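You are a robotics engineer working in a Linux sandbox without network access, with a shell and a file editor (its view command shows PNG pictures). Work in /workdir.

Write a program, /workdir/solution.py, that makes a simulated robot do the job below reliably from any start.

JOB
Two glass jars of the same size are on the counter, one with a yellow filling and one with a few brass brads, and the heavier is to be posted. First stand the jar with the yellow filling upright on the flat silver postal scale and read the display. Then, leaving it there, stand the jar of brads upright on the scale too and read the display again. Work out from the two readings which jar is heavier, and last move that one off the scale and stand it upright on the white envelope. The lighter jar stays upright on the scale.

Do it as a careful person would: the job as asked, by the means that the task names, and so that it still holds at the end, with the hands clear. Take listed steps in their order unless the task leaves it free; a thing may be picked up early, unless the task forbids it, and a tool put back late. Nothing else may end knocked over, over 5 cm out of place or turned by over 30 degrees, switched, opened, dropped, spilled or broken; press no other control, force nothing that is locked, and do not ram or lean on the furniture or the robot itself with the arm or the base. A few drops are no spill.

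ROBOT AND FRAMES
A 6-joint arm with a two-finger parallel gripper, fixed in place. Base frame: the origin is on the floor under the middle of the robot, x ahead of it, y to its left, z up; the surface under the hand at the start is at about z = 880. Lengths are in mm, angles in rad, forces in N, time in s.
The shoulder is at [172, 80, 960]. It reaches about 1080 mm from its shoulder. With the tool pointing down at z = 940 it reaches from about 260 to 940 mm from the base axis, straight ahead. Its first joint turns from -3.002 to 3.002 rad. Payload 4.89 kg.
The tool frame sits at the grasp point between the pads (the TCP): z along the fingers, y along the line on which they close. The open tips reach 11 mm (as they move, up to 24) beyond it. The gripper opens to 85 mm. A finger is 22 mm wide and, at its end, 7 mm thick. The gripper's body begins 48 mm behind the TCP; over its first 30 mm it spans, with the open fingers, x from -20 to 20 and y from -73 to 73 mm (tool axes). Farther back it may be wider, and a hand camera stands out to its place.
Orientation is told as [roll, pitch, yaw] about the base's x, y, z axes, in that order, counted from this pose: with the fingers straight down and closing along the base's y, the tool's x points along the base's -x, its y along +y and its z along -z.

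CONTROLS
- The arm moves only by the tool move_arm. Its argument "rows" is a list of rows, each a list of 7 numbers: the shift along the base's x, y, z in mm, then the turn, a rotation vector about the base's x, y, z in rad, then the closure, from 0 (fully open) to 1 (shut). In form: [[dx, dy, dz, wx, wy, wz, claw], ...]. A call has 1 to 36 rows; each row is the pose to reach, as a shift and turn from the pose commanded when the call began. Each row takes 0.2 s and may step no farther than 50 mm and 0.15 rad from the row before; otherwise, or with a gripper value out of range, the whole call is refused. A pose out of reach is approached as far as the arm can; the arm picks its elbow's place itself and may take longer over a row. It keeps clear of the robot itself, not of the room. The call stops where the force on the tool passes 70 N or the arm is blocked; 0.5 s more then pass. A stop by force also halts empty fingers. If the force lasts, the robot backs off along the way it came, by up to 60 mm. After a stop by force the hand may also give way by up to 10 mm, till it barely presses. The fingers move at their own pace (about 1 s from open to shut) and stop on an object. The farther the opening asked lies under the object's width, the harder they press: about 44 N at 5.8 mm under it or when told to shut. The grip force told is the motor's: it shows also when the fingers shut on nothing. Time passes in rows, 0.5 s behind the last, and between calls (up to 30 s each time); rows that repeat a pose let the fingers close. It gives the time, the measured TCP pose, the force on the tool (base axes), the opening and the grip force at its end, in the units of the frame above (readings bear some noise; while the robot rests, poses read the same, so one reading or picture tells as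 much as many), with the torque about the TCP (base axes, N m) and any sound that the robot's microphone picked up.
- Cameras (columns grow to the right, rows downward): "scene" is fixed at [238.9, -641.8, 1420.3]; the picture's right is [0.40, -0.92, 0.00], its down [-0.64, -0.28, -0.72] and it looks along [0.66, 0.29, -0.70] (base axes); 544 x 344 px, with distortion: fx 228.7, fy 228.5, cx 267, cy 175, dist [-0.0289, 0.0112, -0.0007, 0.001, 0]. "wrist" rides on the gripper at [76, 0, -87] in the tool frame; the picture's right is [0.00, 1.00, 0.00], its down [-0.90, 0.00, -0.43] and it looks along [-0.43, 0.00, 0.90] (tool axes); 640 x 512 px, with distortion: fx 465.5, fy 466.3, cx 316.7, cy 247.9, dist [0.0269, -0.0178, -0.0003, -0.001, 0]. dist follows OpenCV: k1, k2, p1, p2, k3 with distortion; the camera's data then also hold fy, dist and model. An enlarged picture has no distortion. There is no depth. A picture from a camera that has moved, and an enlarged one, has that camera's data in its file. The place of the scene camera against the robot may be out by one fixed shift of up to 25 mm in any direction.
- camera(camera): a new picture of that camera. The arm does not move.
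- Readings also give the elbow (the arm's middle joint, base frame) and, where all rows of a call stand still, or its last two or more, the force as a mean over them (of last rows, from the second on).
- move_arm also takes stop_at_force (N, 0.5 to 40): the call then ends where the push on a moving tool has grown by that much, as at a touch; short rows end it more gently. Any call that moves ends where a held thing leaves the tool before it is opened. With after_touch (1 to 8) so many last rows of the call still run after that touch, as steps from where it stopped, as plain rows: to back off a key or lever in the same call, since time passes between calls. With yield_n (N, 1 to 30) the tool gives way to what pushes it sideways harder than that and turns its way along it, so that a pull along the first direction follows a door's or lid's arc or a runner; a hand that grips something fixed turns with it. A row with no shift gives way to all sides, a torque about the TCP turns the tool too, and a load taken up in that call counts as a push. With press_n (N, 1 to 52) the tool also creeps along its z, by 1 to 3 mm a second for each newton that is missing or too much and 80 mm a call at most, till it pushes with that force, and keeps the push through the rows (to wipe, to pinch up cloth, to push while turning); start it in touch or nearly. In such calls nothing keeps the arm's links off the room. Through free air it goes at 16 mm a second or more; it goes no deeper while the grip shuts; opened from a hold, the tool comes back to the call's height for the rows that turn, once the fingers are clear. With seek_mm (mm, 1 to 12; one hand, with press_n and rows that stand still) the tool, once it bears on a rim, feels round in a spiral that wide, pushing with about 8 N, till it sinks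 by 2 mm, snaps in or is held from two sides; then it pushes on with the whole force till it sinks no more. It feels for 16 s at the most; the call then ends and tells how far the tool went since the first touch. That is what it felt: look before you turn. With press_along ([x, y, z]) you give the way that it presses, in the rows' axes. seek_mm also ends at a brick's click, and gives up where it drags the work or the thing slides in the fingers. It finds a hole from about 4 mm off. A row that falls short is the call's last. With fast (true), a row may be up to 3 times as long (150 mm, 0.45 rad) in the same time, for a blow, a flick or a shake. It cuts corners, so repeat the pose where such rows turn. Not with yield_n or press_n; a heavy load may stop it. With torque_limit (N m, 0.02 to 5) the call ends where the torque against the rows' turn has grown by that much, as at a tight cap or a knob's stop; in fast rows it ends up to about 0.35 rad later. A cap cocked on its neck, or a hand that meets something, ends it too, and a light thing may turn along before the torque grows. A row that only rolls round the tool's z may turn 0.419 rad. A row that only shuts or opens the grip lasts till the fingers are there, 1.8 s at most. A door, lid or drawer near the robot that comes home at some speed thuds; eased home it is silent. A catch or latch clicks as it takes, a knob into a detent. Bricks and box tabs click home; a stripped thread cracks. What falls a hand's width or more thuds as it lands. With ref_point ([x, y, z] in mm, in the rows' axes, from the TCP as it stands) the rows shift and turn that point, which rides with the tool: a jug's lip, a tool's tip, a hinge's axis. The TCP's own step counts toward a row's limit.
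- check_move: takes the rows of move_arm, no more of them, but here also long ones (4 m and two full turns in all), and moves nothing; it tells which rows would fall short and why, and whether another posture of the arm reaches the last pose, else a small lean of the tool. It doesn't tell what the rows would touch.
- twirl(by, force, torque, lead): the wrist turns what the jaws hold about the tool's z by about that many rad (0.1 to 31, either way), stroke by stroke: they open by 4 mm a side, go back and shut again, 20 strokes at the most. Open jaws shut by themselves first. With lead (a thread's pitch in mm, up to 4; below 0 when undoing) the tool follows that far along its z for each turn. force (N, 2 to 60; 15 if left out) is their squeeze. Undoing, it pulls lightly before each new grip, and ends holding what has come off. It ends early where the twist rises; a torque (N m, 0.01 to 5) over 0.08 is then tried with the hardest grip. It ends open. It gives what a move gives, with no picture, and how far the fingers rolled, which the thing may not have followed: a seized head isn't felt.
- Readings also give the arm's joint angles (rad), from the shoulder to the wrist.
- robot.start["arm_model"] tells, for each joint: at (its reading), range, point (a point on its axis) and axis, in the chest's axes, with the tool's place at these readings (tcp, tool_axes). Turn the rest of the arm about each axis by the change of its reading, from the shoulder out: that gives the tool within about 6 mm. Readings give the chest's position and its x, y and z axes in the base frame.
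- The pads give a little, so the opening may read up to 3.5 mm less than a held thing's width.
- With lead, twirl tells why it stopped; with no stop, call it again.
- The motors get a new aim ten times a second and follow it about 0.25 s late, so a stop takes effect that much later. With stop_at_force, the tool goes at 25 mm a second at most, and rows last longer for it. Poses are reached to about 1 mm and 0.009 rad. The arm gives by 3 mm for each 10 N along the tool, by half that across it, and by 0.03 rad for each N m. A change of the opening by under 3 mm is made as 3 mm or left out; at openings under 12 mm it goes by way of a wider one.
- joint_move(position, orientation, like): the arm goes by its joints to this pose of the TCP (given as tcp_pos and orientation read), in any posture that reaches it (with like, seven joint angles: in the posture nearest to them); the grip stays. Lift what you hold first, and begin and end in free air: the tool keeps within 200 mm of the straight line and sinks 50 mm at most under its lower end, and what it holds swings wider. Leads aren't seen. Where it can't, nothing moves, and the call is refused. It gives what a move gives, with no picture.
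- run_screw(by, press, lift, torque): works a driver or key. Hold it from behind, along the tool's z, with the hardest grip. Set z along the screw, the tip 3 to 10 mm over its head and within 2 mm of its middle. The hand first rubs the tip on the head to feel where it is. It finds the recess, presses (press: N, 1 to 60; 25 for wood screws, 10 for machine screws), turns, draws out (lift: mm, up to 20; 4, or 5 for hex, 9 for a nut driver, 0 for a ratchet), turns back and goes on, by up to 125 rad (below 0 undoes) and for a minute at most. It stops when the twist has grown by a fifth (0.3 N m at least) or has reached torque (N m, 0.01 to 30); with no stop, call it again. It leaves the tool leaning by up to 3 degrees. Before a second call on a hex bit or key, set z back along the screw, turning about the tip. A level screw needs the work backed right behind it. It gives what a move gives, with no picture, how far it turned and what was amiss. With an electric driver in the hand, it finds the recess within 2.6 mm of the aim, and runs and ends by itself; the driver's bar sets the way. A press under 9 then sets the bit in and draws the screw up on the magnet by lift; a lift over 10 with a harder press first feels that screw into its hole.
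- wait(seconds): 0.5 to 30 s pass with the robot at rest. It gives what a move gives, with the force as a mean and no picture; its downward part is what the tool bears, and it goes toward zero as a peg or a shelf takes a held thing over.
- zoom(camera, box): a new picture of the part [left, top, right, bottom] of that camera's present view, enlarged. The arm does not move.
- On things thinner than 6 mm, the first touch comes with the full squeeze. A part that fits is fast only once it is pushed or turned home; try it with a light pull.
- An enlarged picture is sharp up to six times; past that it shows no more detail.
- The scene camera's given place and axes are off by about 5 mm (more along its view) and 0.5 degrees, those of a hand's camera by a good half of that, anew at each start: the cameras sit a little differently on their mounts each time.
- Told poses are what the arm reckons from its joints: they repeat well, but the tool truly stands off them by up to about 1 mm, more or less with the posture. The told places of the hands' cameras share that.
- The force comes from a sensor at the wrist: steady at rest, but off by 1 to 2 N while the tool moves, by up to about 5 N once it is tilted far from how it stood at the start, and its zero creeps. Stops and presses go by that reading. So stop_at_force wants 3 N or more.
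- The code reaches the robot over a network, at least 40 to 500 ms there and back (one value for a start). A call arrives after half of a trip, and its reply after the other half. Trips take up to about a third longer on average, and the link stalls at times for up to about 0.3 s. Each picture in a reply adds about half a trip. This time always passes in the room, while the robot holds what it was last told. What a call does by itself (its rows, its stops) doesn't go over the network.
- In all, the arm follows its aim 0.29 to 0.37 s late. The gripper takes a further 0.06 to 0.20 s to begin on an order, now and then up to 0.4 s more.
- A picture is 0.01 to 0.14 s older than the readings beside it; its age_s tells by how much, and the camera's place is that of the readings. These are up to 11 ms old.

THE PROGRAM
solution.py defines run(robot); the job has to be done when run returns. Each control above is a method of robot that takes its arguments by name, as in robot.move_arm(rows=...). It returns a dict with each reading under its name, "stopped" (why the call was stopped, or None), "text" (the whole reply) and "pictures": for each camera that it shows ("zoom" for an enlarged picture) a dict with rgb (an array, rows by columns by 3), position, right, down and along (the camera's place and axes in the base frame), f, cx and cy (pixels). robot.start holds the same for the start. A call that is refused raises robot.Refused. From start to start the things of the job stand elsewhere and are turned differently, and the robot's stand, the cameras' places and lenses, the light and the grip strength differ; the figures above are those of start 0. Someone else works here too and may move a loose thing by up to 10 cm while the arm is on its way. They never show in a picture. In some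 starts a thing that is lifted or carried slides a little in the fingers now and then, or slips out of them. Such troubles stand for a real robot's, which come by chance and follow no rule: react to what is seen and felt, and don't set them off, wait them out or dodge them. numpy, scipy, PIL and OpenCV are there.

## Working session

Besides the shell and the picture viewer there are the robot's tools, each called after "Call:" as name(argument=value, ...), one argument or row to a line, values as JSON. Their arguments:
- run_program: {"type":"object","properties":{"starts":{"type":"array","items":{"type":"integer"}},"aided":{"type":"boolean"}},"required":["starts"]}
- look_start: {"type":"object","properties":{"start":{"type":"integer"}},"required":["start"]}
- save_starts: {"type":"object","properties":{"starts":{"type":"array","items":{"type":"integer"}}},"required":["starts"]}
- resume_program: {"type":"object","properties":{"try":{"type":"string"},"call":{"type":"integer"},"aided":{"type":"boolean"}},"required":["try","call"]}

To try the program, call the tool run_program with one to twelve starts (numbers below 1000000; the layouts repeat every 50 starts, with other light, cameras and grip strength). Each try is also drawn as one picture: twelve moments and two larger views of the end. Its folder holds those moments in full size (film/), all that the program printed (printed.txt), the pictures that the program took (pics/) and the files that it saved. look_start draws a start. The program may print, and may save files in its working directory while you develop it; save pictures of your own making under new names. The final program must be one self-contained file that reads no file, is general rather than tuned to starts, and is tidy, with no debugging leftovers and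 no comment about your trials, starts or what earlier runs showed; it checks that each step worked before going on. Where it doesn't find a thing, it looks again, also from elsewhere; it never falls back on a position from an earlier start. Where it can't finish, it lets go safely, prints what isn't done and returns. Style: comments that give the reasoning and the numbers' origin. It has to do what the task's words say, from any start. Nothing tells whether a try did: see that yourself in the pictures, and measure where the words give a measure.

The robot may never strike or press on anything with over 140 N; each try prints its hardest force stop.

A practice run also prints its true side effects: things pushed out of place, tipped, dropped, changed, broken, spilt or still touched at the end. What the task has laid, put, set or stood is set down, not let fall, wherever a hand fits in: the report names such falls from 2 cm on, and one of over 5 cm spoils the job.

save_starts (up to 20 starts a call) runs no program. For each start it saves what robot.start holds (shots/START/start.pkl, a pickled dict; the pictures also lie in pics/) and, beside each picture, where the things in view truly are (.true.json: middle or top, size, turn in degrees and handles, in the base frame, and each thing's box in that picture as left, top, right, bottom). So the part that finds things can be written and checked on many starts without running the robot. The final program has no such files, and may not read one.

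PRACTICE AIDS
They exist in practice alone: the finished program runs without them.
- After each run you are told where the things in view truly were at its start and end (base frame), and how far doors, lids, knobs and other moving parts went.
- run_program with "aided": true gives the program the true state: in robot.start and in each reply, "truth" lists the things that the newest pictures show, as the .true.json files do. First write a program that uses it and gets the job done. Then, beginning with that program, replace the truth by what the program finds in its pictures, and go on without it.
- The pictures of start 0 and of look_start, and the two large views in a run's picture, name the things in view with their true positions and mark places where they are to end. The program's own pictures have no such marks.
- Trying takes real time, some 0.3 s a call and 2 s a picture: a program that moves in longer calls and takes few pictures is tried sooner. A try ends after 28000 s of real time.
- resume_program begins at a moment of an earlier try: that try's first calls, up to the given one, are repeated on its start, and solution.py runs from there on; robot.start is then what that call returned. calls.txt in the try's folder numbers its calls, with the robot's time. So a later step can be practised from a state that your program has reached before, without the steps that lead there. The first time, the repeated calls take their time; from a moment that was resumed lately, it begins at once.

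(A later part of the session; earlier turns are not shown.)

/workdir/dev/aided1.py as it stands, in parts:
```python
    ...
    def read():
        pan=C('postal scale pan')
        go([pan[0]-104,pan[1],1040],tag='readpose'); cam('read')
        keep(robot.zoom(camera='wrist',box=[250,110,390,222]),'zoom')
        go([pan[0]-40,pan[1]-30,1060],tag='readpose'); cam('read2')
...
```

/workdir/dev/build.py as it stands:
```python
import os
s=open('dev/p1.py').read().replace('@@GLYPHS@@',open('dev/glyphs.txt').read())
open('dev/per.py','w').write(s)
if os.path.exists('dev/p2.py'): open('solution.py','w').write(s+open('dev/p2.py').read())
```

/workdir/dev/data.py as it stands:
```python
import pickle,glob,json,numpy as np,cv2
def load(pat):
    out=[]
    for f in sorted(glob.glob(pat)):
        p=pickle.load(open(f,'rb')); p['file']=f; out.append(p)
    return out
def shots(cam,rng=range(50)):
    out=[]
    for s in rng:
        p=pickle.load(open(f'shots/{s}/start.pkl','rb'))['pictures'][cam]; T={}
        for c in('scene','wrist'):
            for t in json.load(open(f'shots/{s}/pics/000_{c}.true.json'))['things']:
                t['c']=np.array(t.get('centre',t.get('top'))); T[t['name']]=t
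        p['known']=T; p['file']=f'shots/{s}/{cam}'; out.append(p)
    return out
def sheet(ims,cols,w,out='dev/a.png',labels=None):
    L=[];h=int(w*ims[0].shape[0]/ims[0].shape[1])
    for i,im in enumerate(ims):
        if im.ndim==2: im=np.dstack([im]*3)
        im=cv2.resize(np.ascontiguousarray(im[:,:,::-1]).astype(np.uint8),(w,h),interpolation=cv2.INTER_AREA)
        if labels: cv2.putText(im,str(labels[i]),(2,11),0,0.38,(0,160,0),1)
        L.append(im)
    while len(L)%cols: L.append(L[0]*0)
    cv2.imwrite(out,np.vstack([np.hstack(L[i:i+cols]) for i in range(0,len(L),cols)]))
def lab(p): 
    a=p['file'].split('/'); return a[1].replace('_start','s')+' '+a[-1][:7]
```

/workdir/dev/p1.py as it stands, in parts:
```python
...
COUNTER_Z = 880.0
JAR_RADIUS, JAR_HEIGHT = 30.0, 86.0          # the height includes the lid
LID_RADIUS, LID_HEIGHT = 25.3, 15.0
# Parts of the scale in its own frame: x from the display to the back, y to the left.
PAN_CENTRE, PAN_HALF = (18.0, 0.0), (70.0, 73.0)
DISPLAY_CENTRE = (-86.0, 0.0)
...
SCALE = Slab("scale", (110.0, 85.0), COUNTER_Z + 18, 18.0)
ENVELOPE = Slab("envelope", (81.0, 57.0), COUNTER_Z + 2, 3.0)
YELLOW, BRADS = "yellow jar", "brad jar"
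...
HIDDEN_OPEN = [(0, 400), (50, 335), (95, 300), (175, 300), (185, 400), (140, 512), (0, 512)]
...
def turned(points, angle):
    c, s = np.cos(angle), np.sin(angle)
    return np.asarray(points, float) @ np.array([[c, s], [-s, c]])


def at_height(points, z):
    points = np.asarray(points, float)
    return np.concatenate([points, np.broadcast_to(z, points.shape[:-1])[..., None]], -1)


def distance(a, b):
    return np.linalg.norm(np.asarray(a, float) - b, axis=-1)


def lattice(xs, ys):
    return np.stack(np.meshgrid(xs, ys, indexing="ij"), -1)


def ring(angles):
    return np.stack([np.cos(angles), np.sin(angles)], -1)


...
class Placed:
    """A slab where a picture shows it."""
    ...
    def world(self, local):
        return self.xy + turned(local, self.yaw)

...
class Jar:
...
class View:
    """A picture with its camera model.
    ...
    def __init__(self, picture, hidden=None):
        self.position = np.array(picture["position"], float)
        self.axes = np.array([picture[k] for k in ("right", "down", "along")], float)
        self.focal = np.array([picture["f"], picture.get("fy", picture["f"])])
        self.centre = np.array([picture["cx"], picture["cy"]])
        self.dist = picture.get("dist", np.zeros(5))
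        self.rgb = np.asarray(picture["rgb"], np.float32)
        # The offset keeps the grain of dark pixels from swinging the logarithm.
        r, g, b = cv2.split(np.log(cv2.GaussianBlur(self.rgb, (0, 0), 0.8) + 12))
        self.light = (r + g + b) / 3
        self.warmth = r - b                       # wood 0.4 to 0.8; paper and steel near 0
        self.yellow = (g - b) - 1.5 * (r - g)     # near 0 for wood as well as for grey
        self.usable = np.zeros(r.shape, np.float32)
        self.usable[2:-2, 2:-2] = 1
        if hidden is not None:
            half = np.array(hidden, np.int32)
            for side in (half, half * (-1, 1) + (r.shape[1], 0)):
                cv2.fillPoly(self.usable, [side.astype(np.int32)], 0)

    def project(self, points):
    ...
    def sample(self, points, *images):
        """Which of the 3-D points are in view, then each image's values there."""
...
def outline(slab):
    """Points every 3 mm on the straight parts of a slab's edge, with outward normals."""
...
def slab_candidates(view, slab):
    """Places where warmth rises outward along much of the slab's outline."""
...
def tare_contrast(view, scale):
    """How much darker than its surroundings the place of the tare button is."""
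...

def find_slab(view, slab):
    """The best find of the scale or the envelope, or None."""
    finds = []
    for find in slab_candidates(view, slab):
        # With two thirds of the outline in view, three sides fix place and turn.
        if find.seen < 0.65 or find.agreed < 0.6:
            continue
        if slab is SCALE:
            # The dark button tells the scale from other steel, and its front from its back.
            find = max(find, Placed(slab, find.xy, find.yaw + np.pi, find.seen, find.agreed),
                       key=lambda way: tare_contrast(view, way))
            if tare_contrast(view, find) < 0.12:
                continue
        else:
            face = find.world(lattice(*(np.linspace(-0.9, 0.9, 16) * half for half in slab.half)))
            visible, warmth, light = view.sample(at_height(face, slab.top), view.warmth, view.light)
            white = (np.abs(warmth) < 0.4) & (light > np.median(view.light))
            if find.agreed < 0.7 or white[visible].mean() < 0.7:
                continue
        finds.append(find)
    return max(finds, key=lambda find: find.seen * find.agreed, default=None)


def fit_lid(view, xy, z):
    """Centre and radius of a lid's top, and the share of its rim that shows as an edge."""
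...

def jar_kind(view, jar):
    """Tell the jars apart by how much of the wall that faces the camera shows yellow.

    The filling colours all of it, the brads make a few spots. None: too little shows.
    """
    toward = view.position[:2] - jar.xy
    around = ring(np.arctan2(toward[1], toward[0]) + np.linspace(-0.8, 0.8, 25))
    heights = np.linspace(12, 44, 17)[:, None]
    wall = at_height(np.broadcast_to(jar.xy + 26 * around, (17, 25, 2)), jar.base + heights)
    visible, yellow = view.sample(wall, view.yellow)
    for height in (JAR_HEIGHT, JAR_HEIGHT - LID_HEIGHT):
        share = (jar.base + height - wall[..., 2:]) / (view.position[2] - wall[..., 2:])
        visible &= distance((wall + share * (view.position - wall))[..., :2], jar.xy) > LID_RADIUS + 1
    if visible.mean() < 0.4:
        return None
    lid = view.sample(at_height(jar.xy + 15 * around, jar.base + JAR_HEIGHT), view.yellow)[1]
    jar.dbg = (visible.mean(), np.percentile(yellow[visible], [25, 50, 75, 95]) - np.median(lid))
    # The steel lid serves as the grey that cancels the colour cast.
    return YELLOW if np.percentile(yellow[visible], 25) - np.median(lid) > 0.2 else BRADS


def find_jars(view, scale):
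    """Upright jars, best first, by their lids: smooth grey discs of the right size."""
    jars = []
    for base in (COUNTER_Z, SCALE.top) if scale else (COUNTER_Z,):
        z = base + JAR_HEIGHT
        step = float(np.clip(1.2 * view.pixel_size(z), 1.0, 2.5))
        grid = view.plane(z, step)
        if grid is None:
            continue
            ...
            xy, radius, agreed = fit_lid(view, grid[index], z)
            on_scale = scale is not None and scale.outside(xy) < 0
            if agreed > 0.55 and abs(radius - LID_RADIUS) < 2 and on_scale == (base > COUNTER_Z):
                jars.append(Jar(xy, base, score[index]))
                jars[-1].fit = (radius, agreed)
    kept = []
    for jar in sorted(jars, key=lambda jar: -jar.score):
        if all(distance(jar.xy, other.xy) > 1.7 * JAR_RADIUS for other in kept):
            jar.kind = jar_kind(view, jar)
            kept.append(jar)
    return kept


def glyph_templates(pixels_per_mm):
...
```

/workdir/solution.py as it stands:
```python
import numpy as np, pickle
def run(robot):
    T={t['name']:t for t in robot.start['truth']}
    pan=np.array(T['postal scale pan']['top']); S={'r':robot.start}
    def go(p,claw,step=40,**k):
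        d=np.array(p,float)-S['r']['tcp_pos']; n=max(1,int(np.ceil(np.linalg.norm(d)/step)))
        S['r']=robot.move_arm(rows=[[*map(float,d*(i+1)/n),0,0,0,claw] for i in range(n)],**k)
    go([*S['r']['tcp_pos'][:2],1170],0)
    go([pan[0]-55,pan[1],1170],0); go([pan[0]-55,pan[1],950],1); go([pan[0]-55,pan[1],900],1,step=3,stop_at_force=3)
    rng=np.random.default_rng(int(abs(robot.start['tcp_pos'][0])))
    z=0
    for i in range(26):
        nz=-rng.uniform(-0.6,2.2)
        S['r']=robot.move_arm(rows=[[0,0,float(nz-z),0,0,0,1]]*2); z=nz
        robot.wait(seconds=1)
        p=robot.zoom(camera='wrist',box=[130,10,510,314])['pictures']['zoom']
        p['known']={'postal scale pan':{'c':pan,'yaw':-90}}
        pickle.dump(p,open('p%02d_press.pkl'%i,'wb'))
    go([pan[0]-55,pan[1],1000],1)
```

```bash
cd /workdir; python3 - <<'E'
s=open('dev/p1.py').read()
old=s[s.index("            face = find.world(lattice(*(np.linspace(-0.9"):s.index("        finds.append(find)")]
new='''            if find.agreed < 0.7 or not is_blank(view, find):
                continue
'''
s=s.replace(old,new)
s=s.replace('''def find_slab(view, slab):''','''def is_blank(view, sheet):
    """Is the sheet's whole face bright and far less warm than the wood around it?"""
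    face = lattice(*(np.linspace(-0.9, 0.9, 16) * half for half in sheet.slab.half))
    visible, warmth, light = view.sample(at_height(sheet.world(face), sheet.slab.top), view.warmth, view.light)
    points, normals = outline(sheet.slab)
    beside, wood = view.sample(at_height(sheet.world(points + 8 * normals), COUNTER_Z), view.warmth)
    white = (warmth < min(0.45, 0.6 * np.median(wood[beside]))) & (light > np.median(view.light))
    sheet.dbg = white[visible].mean()
    return white[visible].mean() > 0.7


def find_slab(view, slab):''')
open('dev/p1.py','w').write(s)
E
python3 dev/build.py
cat > dev/t_wrist.py <<'E'
import sys,time; sys.path.insert(0,'dev')
from data import *; from per import *
from multiprocessing import Pool
def vis(v,c,z,half,yaw,slab):
    pts,_=outline(slab); return v.sample(at_height(c+turned(pts,yaw),z))[0].mean()
def one(p):
    cv2.setNumThreads(1)
    v=View(p,HIDDEN_OPEN); K=p['known']; R=[]
    sc=K['postal scale pan']; sy=np.radians(sc['yaw']+90); st=Placed(SCALE,sc['c'][:2]-turned([18,0],sy),sy)
    et=Placed(ENVELOPE,K['envelope']['c'][:2]*1.,np.radians(K['envelope']['yaw']+90))
    for t in (st,et):
        f=find_slab(v,t.slab); vs=vis(v,t.xy,t.slab.top,0,t.yaw,t.slab)
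        if f is None:
            if vs>0.7: R.append(('MISS',t.slab.name,round(vs,2),[(int(distance(c.xy,t.xy)),round(c.seen,2),round(c.agreed,2),round(tare_contrast(v,c),2)) for c in slab_candidates(v,t.slab)][:1]))
        else:
            d=distance(f.xy,t.xy); per=2*np.pi if t is st else np.pi; dy=np.degrees((f.yaw-t.yaw+per/2)%per-per/2)
            R.append(('ok' if d<10 and abs(dy)<4 else 'FALSE',t.slab.name,*np.round([*(f.xy-t.xy),dy,f.seen,f.agreed,tare_contrast(v,f) if t is st else f.dbg],2)))
    J=find_jars(v,st); hit=set()
    for j in J:
        d={k:distance(j.xy,K[k]['c'][:2]) for k in('bell jar','brad jar')}; k=min(d,key=d.get)
        if d[k]<10:
            hit.add(k); R.append(('ok' if j.kind in(None,{'bell jar':YELLOW,'brad jar':BRADS}[k]) else 'KIND',k,*np.round([*(j.xy-K[k]['c'][:2]),j.score,*j.fit,*(j.dbg[1] if j.kind else [np.nan]*4)],2)))
        else: R.append(('FALSE','jar',*np.round([d[k],j.score,*j.fit],2),j.kind))
    for k in('bell jar','brad jar'):
        c=K[k]['c']; vs=v.sample(at_height(c[:2]+25*ring(np.arange(0,6.28,.1)),c[2]+45))[0].mean()
        if k not in hit and vs>0.9: R.append(('MISS',k,round(vs,2)))
    return p['file'],R
if __name__=='__main__':
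    P=shots('wrist')
    for t in('overA','overB','hover','read','read2','placed','final'): P+=load(f'runs/008_start[1-6]/p*_{t}.pkl')+load(f'runs/007_start3/p*_{t}.pkl')+load(f'runs/007_start0/p*_{t}.pkl')[:5]
    t0=time.time(); S={}
    for f,R in Pool(2).map(one,P):
        for r in R:
            if r[0]=='ok': S.setdefault(r[1],[]).append(r[2:])
            else: print(f,*r)
    np.set_printoptions(suppress=True,linewidth=150,precision=2)
    for k,a in S.items(): print(k,len(a)); print(np.nanpercentile(np.array(a),[0,5,50,95,100],axis=0))
    print(len(P),time.time()-t0)
E
python3 dev/t_wrist.py | sed 's/np.float64//g; s/np.float32//g'
```

```text
shots/2/wrist MISS scale 0.76 [(2, (0.77), (1.0), (0.0))]
shots/2/wrist FALSE envelope 129.61 488.09 65.98 0.69 0.7 0.99
shots/5/wrist FALSE scale 68.86 208.91 179.86 0.77 0.61 0.14
shots/8/wrist MISS scale 0.7 [(197, (1.0), (0.55), (-0.02))]
shots/17/wrist MISS scale 0.79 [(1, (0.79), (0.76), (0.0))]
shots/18/wrist FALSE scale 66.17 169.64 -0.06 1.0 0.64 0.13
shots/19/wrist KIND bell jar 0.19 -2.02 0.51 24.78 0.6 0.15 0.2 0.27 0.38
shots/26/wrist MISS scale 0.73 [(4, (0.71), (1.0), (-0.0))]
shots/29/wrist FALSE envelope 82.44 311.97 -57.03 0.8 0.73 0.95
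shots/33/wrist FALSE envelope -5.69 763.9 -83.45 0.74 0.8 0.82
shots/39/wrist FALSE envelope 46.65 743.13 -37.23 1.0 0.76 0.88
shots/44/wrist FALSE scale 57.32 176.44 0.03 0.79 0.61 0.16
shots/45/wrist MISS scale 0.72 [(2, (0.73), (1.0), (0.0))]
runs/008_start1/p01_overA.pkl MISS envelope 0.72 [(3, (0.65), (1.0), (-0.0))]
runs/008_start2/p01_overA.pkl KIND bell jar 2.97 -0.22 0.95 25.56 1.0 0.19 0.22 0.25 0.3
runs/008_start4/p01_overA.pkl KIND bell jar -2.31 -0.27 0.94 25.25 1.0 0.17 0.22 0.26 0.32
runs/008_start5/p01_overA.pkl KIND bell jar 0.78 -0.63 0.96 25.22 1.0 0.18 0.22 0.25 0.3
runs/008_start6/p01_overA.pkl KIND bell jar -5.88 0.06 0.94 25.12 1.0 0.15 0.19 0.25 0.3
runs/007_start3/p01_overA.pkl KIND bell jar -0.78 0.78 0.95 25.69 1.0 0.16 0.2 0.24 0.31
runs/007_start0/p01_overA.pkl KIND bell jar -0.48 4.04 0.97 24.83 1.0 0.08 0.12 0.17 0.29
runs/008_start4/p02_overB.pkl KIND bell jar -1.96 -2.14 0.88 25.23 0.94 0.17 0.21 0.26 0.29
runs/008_start5/p02_overB.pkl KIND bell jar 1.37 -1.95 0.84 25.24 0.9 0.19 0.23 0.27 0.3
runs/008_start6/p02_overB.pkl FALSE envelope 321.72 28.21 -8.96 1.0 0.76 0.8
runs/008_start6/p02_overB.pkl KIND bell jar -6.38 -2.56 0.89 25.03 0.96 0.18 0.22 0.26 0.29
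runs/007_start0/p02_overB.pkl KIND bell jar -1.16 0.52 0.81 24.69 0.88 0.1 0.15 0.19 0.25
runs/008_start1/p03_hover.pkl KIND bell jar -1.62 -0.42 0.82 25.42 0.96 0.17 0.21 0.25 0.29
runs/008_start1/p28_hover.pkl KIND bell jar -0.77 -0.51 0.98 25.36 1.0 -0.02 -0.01 -0.0 0.0
runs/008_start1/p32_hover.pkl KIND bell jar -0.26 -0.4 0.96 25.44 0.86 -0.02 0.01 0.19 0.28
runs/008_start2/p03_hover.pkl KIND bell jar 3.75 0.92 0.87 25.44 0.94 0.12 0.17 0.23 0.27
runs/008_start2/p08_hover.pkl KIND bell jar 3.88 0.81 0.89 25.45 0.96 0.16 0.19 0.24 0.29
runs/008_start2/p14_hover.pkl KIND bell jar 3.62 0.01 0.65 25.63 0.79 0.07 0.1 0.22 0.31
runs/008_start2/p36_hover.pkl KIND bell jar 4.2 0.78 0.94 25.56 0.99 -0.03 -0.03 -0.02 -0.01
runs/008_start4/p03_hover.pkl KIND bell jar -0.89 -1.43 0.82 24.72 1.0 0.11 0.15 0.2 0.28
runs/008_start4/p24_hover.pkl KIND bell jar -3.03 -1.9 0.9 24.75 0.99 -0.02 -0.01 -0.01 -0.0
runs/008_start5/p03_hover.pkl KIND bell jar 1.19 -1.47 0.84 24.84 1.0 0.11 0.14 0.22 0.29
runs/008_start5/p24_hover.pkl KIND bell jar 0.42 -1.88 0.91 24.99 1.0 -0.03 -0.02 -0.02 -0.01
runs/008_start6/p03_hover.pkl KIND bell jar -5.41 -0.33 0.84 24.71 0.99 0.1 0.13 0.2 0.27
runs/008_start6/p24_hover.pkl KIND bell jar -7.14 -0.57 0.9 24.81 0.97 -0.03 -0.02 -0.02 -0.01
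runs/007_start3/p03_hover.pkl KIND bell jar 0.17 1.56 0.92 25.93 1.0 0.13 0.2 0.27 0.31
runs/007_start3/p36_hover.pkl KIND bell jar 1.42 1.95 0.94 25.99 0.99 -0.03 -0.02 -0.01 0.0
runs/007_start0/p03_hover.pkl KIND bell jar -0.15 3.19 0.86 24.23 1.0 0.03 0.07 0.13 0.27
runs/008_start1/p27_read2.pkl KIND bell jar -0.87 -0.53 0.99 25.37 1.0 -0.03 -0.03 -0.01 0.16
runs/008_start2/p21_read2.pkl KIND bell jar 4.23 0.94 0.94 25.5 1.0 0.16 0.19 0.21 0.23
runs/008_start2/p35_read2.pkl KIND bell jar 4.2 1.12 0.95 25.52 0.99 -0.03 -0.02 -0.0 0.13
runs/008_start4/p13_read2.pkl KIND bell jar -2.14 -2.25 0.94 25.04 1.0 0.2 0.22 0.24 0.26
runs/008_start4/p23_read2.pkl KIND bell jar -1.86 -2.59 0.93 25.0 1.0 -0.03 -0.02 -0.01 0.13
runs/008_start5/p13_read2.pkl KIND bell jar 0.49 -2.08 0.95 25.1 1.0 0.18 0.2 0.22 0.25
runs/008_start5/p23_read2.pkl KIND bell jar 0.69 -2.23 0.95 25.13 1.0 -0.03 -0.02 -0.01 0.11
runs/008_start6/p13_read2.pkl KIND bell jar -6.34 -1.44 0.92 24.9 1.0 0.16 0.19 0.22 0.25
runs/008_start6/p23_read2.pkl KIND bell jar -6.42 -1.29 0.92 24.87 1.0 -0.02 -0.02 0.05 0.14
runs/007_start3/p13_read2.pkl KIND bell jar 1.03 2.42 0.94 25.96 1.0 0.19 0.21 0.24 0.26
runs/007_start3/p35_read2.pkl KIND bell jar 0.52 2.56 0.94 25.85 1.0 -0.04 -0.03 0.03 0.15
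runs/007_start0/p13_read2.pkl KIND bell jar -1.35 1.79 0.93 24.68 1.0 0.12 0.17 0.21 0.25
runs/007_start0/p68_read2.pkl KIND bell jar -1.62 1.44 0.95 24.74 1.0 -0.0 0.0 0.0 0.14
runs/008_start1/p10_placed.pkl KIND bell jar -1.17 -0.28 0.71 25.32 1.0 0.19 0.23 0.28 0.33
runs/008_start1/p24_placed.pkl KIND bell jar -0.35 -0.6 0.98 25.43 0.99 -0.04 -0.03 -0.01 -0.01
runs/008_start2/p18_placed.pkl KIND bell jar 3.61 0.89 0.81 25.65 0.93 0.07 0.11 0.23 0.31
runs/008_start2/p32_placed.pkl KIND bell jar 4.62 0.96 0.93 25.54 1.0 -0.03 -0.02 -0.02 -0.0
runs/008_start4/p10_placed.pkl FALSE scale 30.54 -1.6 179.9 0.67 0.67 0.12
runs/008_start4/p10_placed.pkl KIND bell jar -0.88 -1.97 0.74 25.07 0.96 0.1 0.13 0.19 0.28
runs/008_start4/p20_placed.pkl KIND bell jar -2.54 -2.01 0.9 24.79 1.0 -0.02 -0.02 -0.01 -0.01
runs/008_start5/p10_placed.pkl KIND bell jar 1.13 -1.54 0.77 25.14 0.94 0.07 0.1 0.18 0.31
runs/008_start5/p20_placed.pkl KIND bell jar 0.18 -1.83 0.91 24.99 1.0 -0.04 -0.03 -0.03 -0.02
runs/008_start6/p10_placed.pkl KIND bell jar -5.53 -0.48 0.77 24.91 0.94 0.08 0.11 0.17 0.27
runs/008_start6/p20_placed.pkl KIND bell jar -6.56 -0.79 0.9 24.85 0.99 -0.03 -0.02 -0.02 -0.01
runs/007_start3/p10_placed.pkl KIND bell jar -0.6 1.64 0.81 26.09 0.9 0.1 0.14 0.29 0.34
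runs/007_start3/p32_placed.pkl KIND bell jar 1.46 1.83 0.94 25.99 0.99 -0.02 -0.02 -0.01 0.0
runs/007_start0/p10_placed.pkl KIND bell jar 0.21 2.79 0.74 24.12 0.97 0.02 0.05 0.12 0.27
runs/007_start0/p65_placed.pkl KIND bell jar -2.67 2.61 0.91 24.44 1.0 0.02 0.02 0.02 0.03
runs/007_start0/p65_placed.pkl MISS brad jar 1.0
scale 51
[[-7.46 -6.94 -0.54  0.66  0.81  0.29]
 [-6.18 -4.21 -0.34  0.71  0.85  0.52]
 [-1.4  -0.08 -0.05  0.74  0.9   1.  ]
 [ 2.87  2.62  0.2   0.95  1.    1.13]
 [ 4.82  3.42  0.96  1.    1.    1.23]]
brad jar 84
[[-7.72 -4.66  0.54 24.08  0.6  -0.14 -0.13 -0.12 -0.05]
 [-5.54 -2.1   0.6  24.21  0.72 -0.09 -0.08 -0.06 -0.02]
 [-0.11 -0.11  0.78 25.29  0.93 -0.04 -0.01  0.01  0.11]
 [ 3.83  2.99  0.95 25.95  1.    0.03  0.07  0.15  0.26]
 [ 4.86  4.97  0.97 26.38  1.    0.04  0.13  0.28  0.34]]
bell jar 10
[[-5.6  -1.24  0.73 25.07  0.72  0.2   0.24  0.27  0.29]
 [-4.15 -1.02  0.75 25.11  0.77  0.2   0.24  0.27  0.29]
 [-0.57  0.54  0.9  25.41  0.95  0.26  0.29  0.33  0.35]
 [ 3.47  2.4   0.97 25.66  1.    0.29  0.32  0.36  0.39]
 [ 3.65  2.93  0.98 25.71  1.    0.29  0.32  0.36  0.39]]
envelope 24
[[-5.1  -1.29 -0.4   0.66  0.86  0.97]
 [-4.4  -1.19 -0.39  0.77  0.88  0.97]
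 [-0.24 -0.28  0.    1.    1.    0.99]
 [ 3.22  2.66  0.24  1.    1.    1.  ]
 [ 3.5   3.26  0.41  1.    1.    1.  ]]
151 44.10178565979004
```

```bash
cd /workdir; python3 - <<'E'
import sys; sys.path.insert(0,'dev')
from data import *; from per import *
ims=[];ys=[]
L=[('007_start0/p03_hover','bell jar'),('007_start0/p01_overA','bell jar'),('007_start0/p10_placed','bell jar'),('008_start2/p03_hover','bell jar'),('008_start2/p18_placed','bell jar'),('008_start4/p02_overB','bell jar'),('007_start0/p14_hover','brad jar'),('008_start2/p22_hover','brad jar'),('008_start4/p24_hover','brad jar')]
for f,k in L:
    p=load(f'runs/{f}.pkl')[0]; v=View(p); c=p['known'][k]['c']; uv=v.project(c).astype(int); r=int(465*55/distance(c,v.position))
    cut=lambda a:cv2.resize(cv2.getRectSubPix(np.float32(a),(2*r,2*r),tuple(map(float,uv))),(170,170))
    ims.append(cut(v.rgb)); ys.append(np.dstack([np.clip(cut(v.yellow)*500+60,0,255)]*3))
sheet(ims+ys,9,170)
E
```

```text
(no output)
```

View /workdir/dev/a.png

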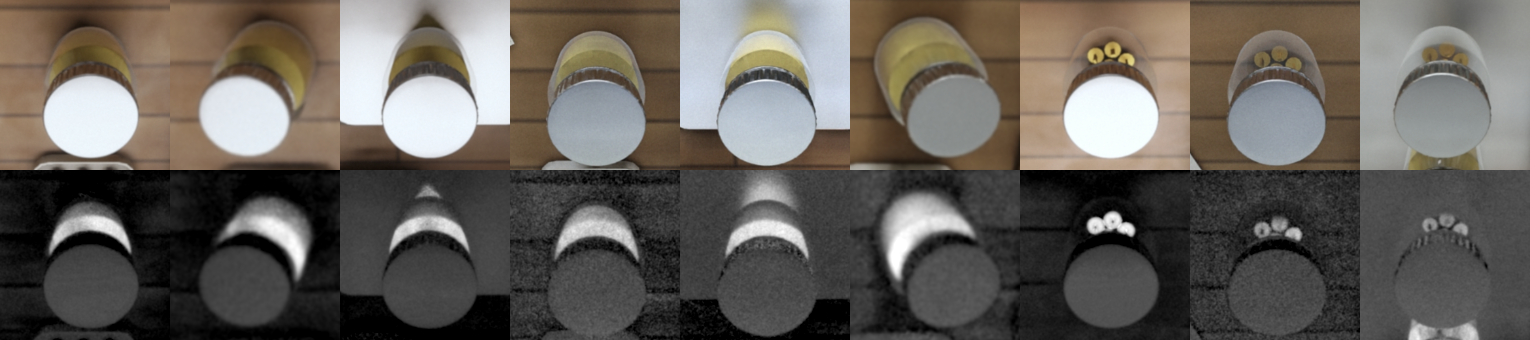

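```bash
cd /workdir; python3 - <<'E'
s=open('dev/p1.py').read()
old=s[s.index("def jar_kind"):s.index("def find_jars")]
new='''def hides(jar, view, points, radius=LID_RADIUS + 1):
    """Which 3-D points lie behind the jar's lid, or behind a column of that radius?"""
    hidden = False
    for height in (JAR_HEIGHT, JAR_HEIGHT - LID_HEIGHT):
        share = (jar.base + height - points[..., 2:]) / (view.position[2] - points[..., 2:])
        hidden = hidden | (distance((points + share * (view.position - points))[..., :2], jar.xy) < radius)
    return hidden


def jar_kind(view, jar, jars):
    """Tell the jars apart by the level at which the filling has its top.

    The filling is yellow all over it; in the other jar one looks through it on a few
    spots of brass. None: too little of that level shows past the lids.
    """
    disc = lattice(np.arange(-24, 24.1, 1.5), np.arange(-24, 24.1, 1.5))
    disc = jar.xy + disc[distance(disc, 0) < 24]
    level = at_height(disc, jar.base + FILLING_HEIGHT)
    visible, yellow = view.sample(level, view.yellow)
    for other in jars:
        visible &= ~hides(other, view, level, LID_RADIUS + 1.5 if other is jar else JAR_RADIUS + 4)
    if visible.mean() < 0.1:
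        return None
    # The steel lid serves as the grey that cancels the colour cast.
    grey = np.median(view.sample(at_height(disc, jar.base + JAR_HEIGHT), view.yellow)[1])
    jar.dbg = (visible.mean(), np.percentile(yellow[visible], [15, 25, 50, 95]) - grey)
    return YELLOW if np.percentile(yellow[visible], 25) - grey > 0.14 else BRADS


'''
s=s.replace(old,new)
s=s.replace("""            jar.kind = jar_kind(view, jar)
            kept.append(jar)
""","""            kept.append(jar)
    for jar in kept:
        jar.kind = jar_kind(view, jar, kept)
""")
s=s.replace("LID_RADIUS, LID_HEIGHT = 25.3, 15.0\n","LID_RADIUS, LID_HEIGHT = 25.3, 15.0\nFILLING_HEIGHT = 42.0\n")
s=s.replace("find.agreed < 0.6:","find.agreed < 0.7:").replace("tare_contrast(view, find) < 0.12","tare_contrast(view, find) < 0.2").replace("if find.agreed < 0.7 or not is_blank","if find.agreed < 0.83 or not is_blank").replace("white[visible].mean() > 0.7","white[visible].mean() > 0.9")
open('dev/p1.py','w').write(s)
E
python3 dev/build.py; python3 - <<'E'
import sys; sys.path.insert(0,'dev')
from data import *; import per; from per import *
np.set_printoptions(suppress=True,linewidth=150,precision=2)
P=shots('wrist')
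for t in('overA','overB','hover','read','read2','placed','final'): P+=load(f'runs/008_start[1-6]/p*_{t}.pkl')+load(f'runs/007_start3/p*_{t}.pkl')+load(f'runs/007_start0/p*_{t}.pkl')[:5]
D=[]
for p in P:
    v=View(p,HIDDEN_OPEN); K=p['known']; J=[]
    for k in('bell jar','brad jar'):
        c=K[k]['c']; b=c[2]-41; best=max((fit_lid(v,c[:2]+[dx,0.],b+86) for dx in(-5,0,5)),key=lambda r:r[2])
        if best[2]>0.6: J.append(Jar(best[0],b,0,k))
    D.append((v,J))
for h in(34,38,42,46,50):
    per.FILLING_HEIGHT=h; S={'bell jar':[],'brad jar':[]}
    for v,J in D:
        for j in J:
            if jar_kind(v,j,J): S[j.kind].append(j.dbg[1])
    print(h,len(S['bell jar']),'yellow min',np.min(S['bell jar'],0),np.percentile(S['bell jar'],5,axis=0),len(S['brad jar']),'brad max',np.max(S['brad jar'],0),'brass min',np.min(S['brad jar'],0)[-1])
E
```

```text
34 53 yellow min [-0.04 -0.01  0.1   0.2 ] [-0.01  0.03  0.15  0.26] 77 brad max [0.04 0.04 0.27 0.41] brass min 0.10870292969048023
38 54 yellow min [-0.03 -0.01  0.12  0.2 ] [0.   0.04 0.16 0.25] 76 brad max [0.04 0.04 0.27 0.37] brass min 0.10796530023217193
42 57 yellow min [-0.03 -0.01  0.11  0.16] [-0.01  0.02  0.13  0.23] 69 brad max [0.04 0.11 0.26 0.37] brass min 0.007783930748701046
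46 48 yellow min [-0.03 -0.01  0.1   0.21] [-0.01  0.01  0.14  0.26] 49 brad max [0.03 0.1  0.26 0.35] brass min -0.013079620245844144
50 38 yellow min [-0.03 -0.01  0.09  0.2 ] [-0.02  0.01  0.1   0.24] 18 brad max [-0.    0.12  0.25  0.34] brass min -0.01899168686941266
```

```bash
cd /workdir; python3 - <<'E'
import sys; sys.path.insert(0,'dev')
from data import *; import per; from per import *
P=shots('wrist')
for t in('overA','overB','hover','read','read2','placed','final'): P+=load(f'runs/008_start[1-6]/p*_{t}.pkl')+load(f'runs/007_start3/p*_{t}.pkl')+load(f'runs/007_start0/p*_{t}.pkl')[:5]
per.FILLING_HEIGHT=40; R=[]
for p in P:
    v=View(p,HIDDEN_OPEN); K=p['known']; J=[]
    for k in('bell jar','brad jar'):
        c=K[k]['c']; b=c[2]-41; best=max((fit_lid(v,c[:2]+[dx,0.],b+86) for dx in(-5,0,5)),key=lambda r:r[2])
        if best[2]>0.6: J.append(Jar(best[0],b,0,k))
    for j in J:
        if jar_kind(v,j,J):
            g=at_height(j.xy+lattice(np.arange(-40,40,.5),np.arange(-40,40,.5)),j.base+40)
            im=cv2.remap(v.rgb,v.project(g),None,1); m=(distance(g[...,:2],j.xy)<24)&~hides(j,v,g,26.8)
            im[m&~ndimage.binary_erosion(m)]=(255,0,0); R.append((j.kind,j.dbg[1][1],im))
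Y=sorted([r for r in R if r[0]=='bell jar'],key=lambda r:r[1]); B=sorted([r for r in R if r[0]!='bell jar'],key=lambda r:-r[1])
L=Y[:12:2]+Y[-3:]+B[:9]
sheet([r[2] for r in L],9,170,labels=['%.2f'%r[1] for r in L])
E
```

```text
(no output)
```

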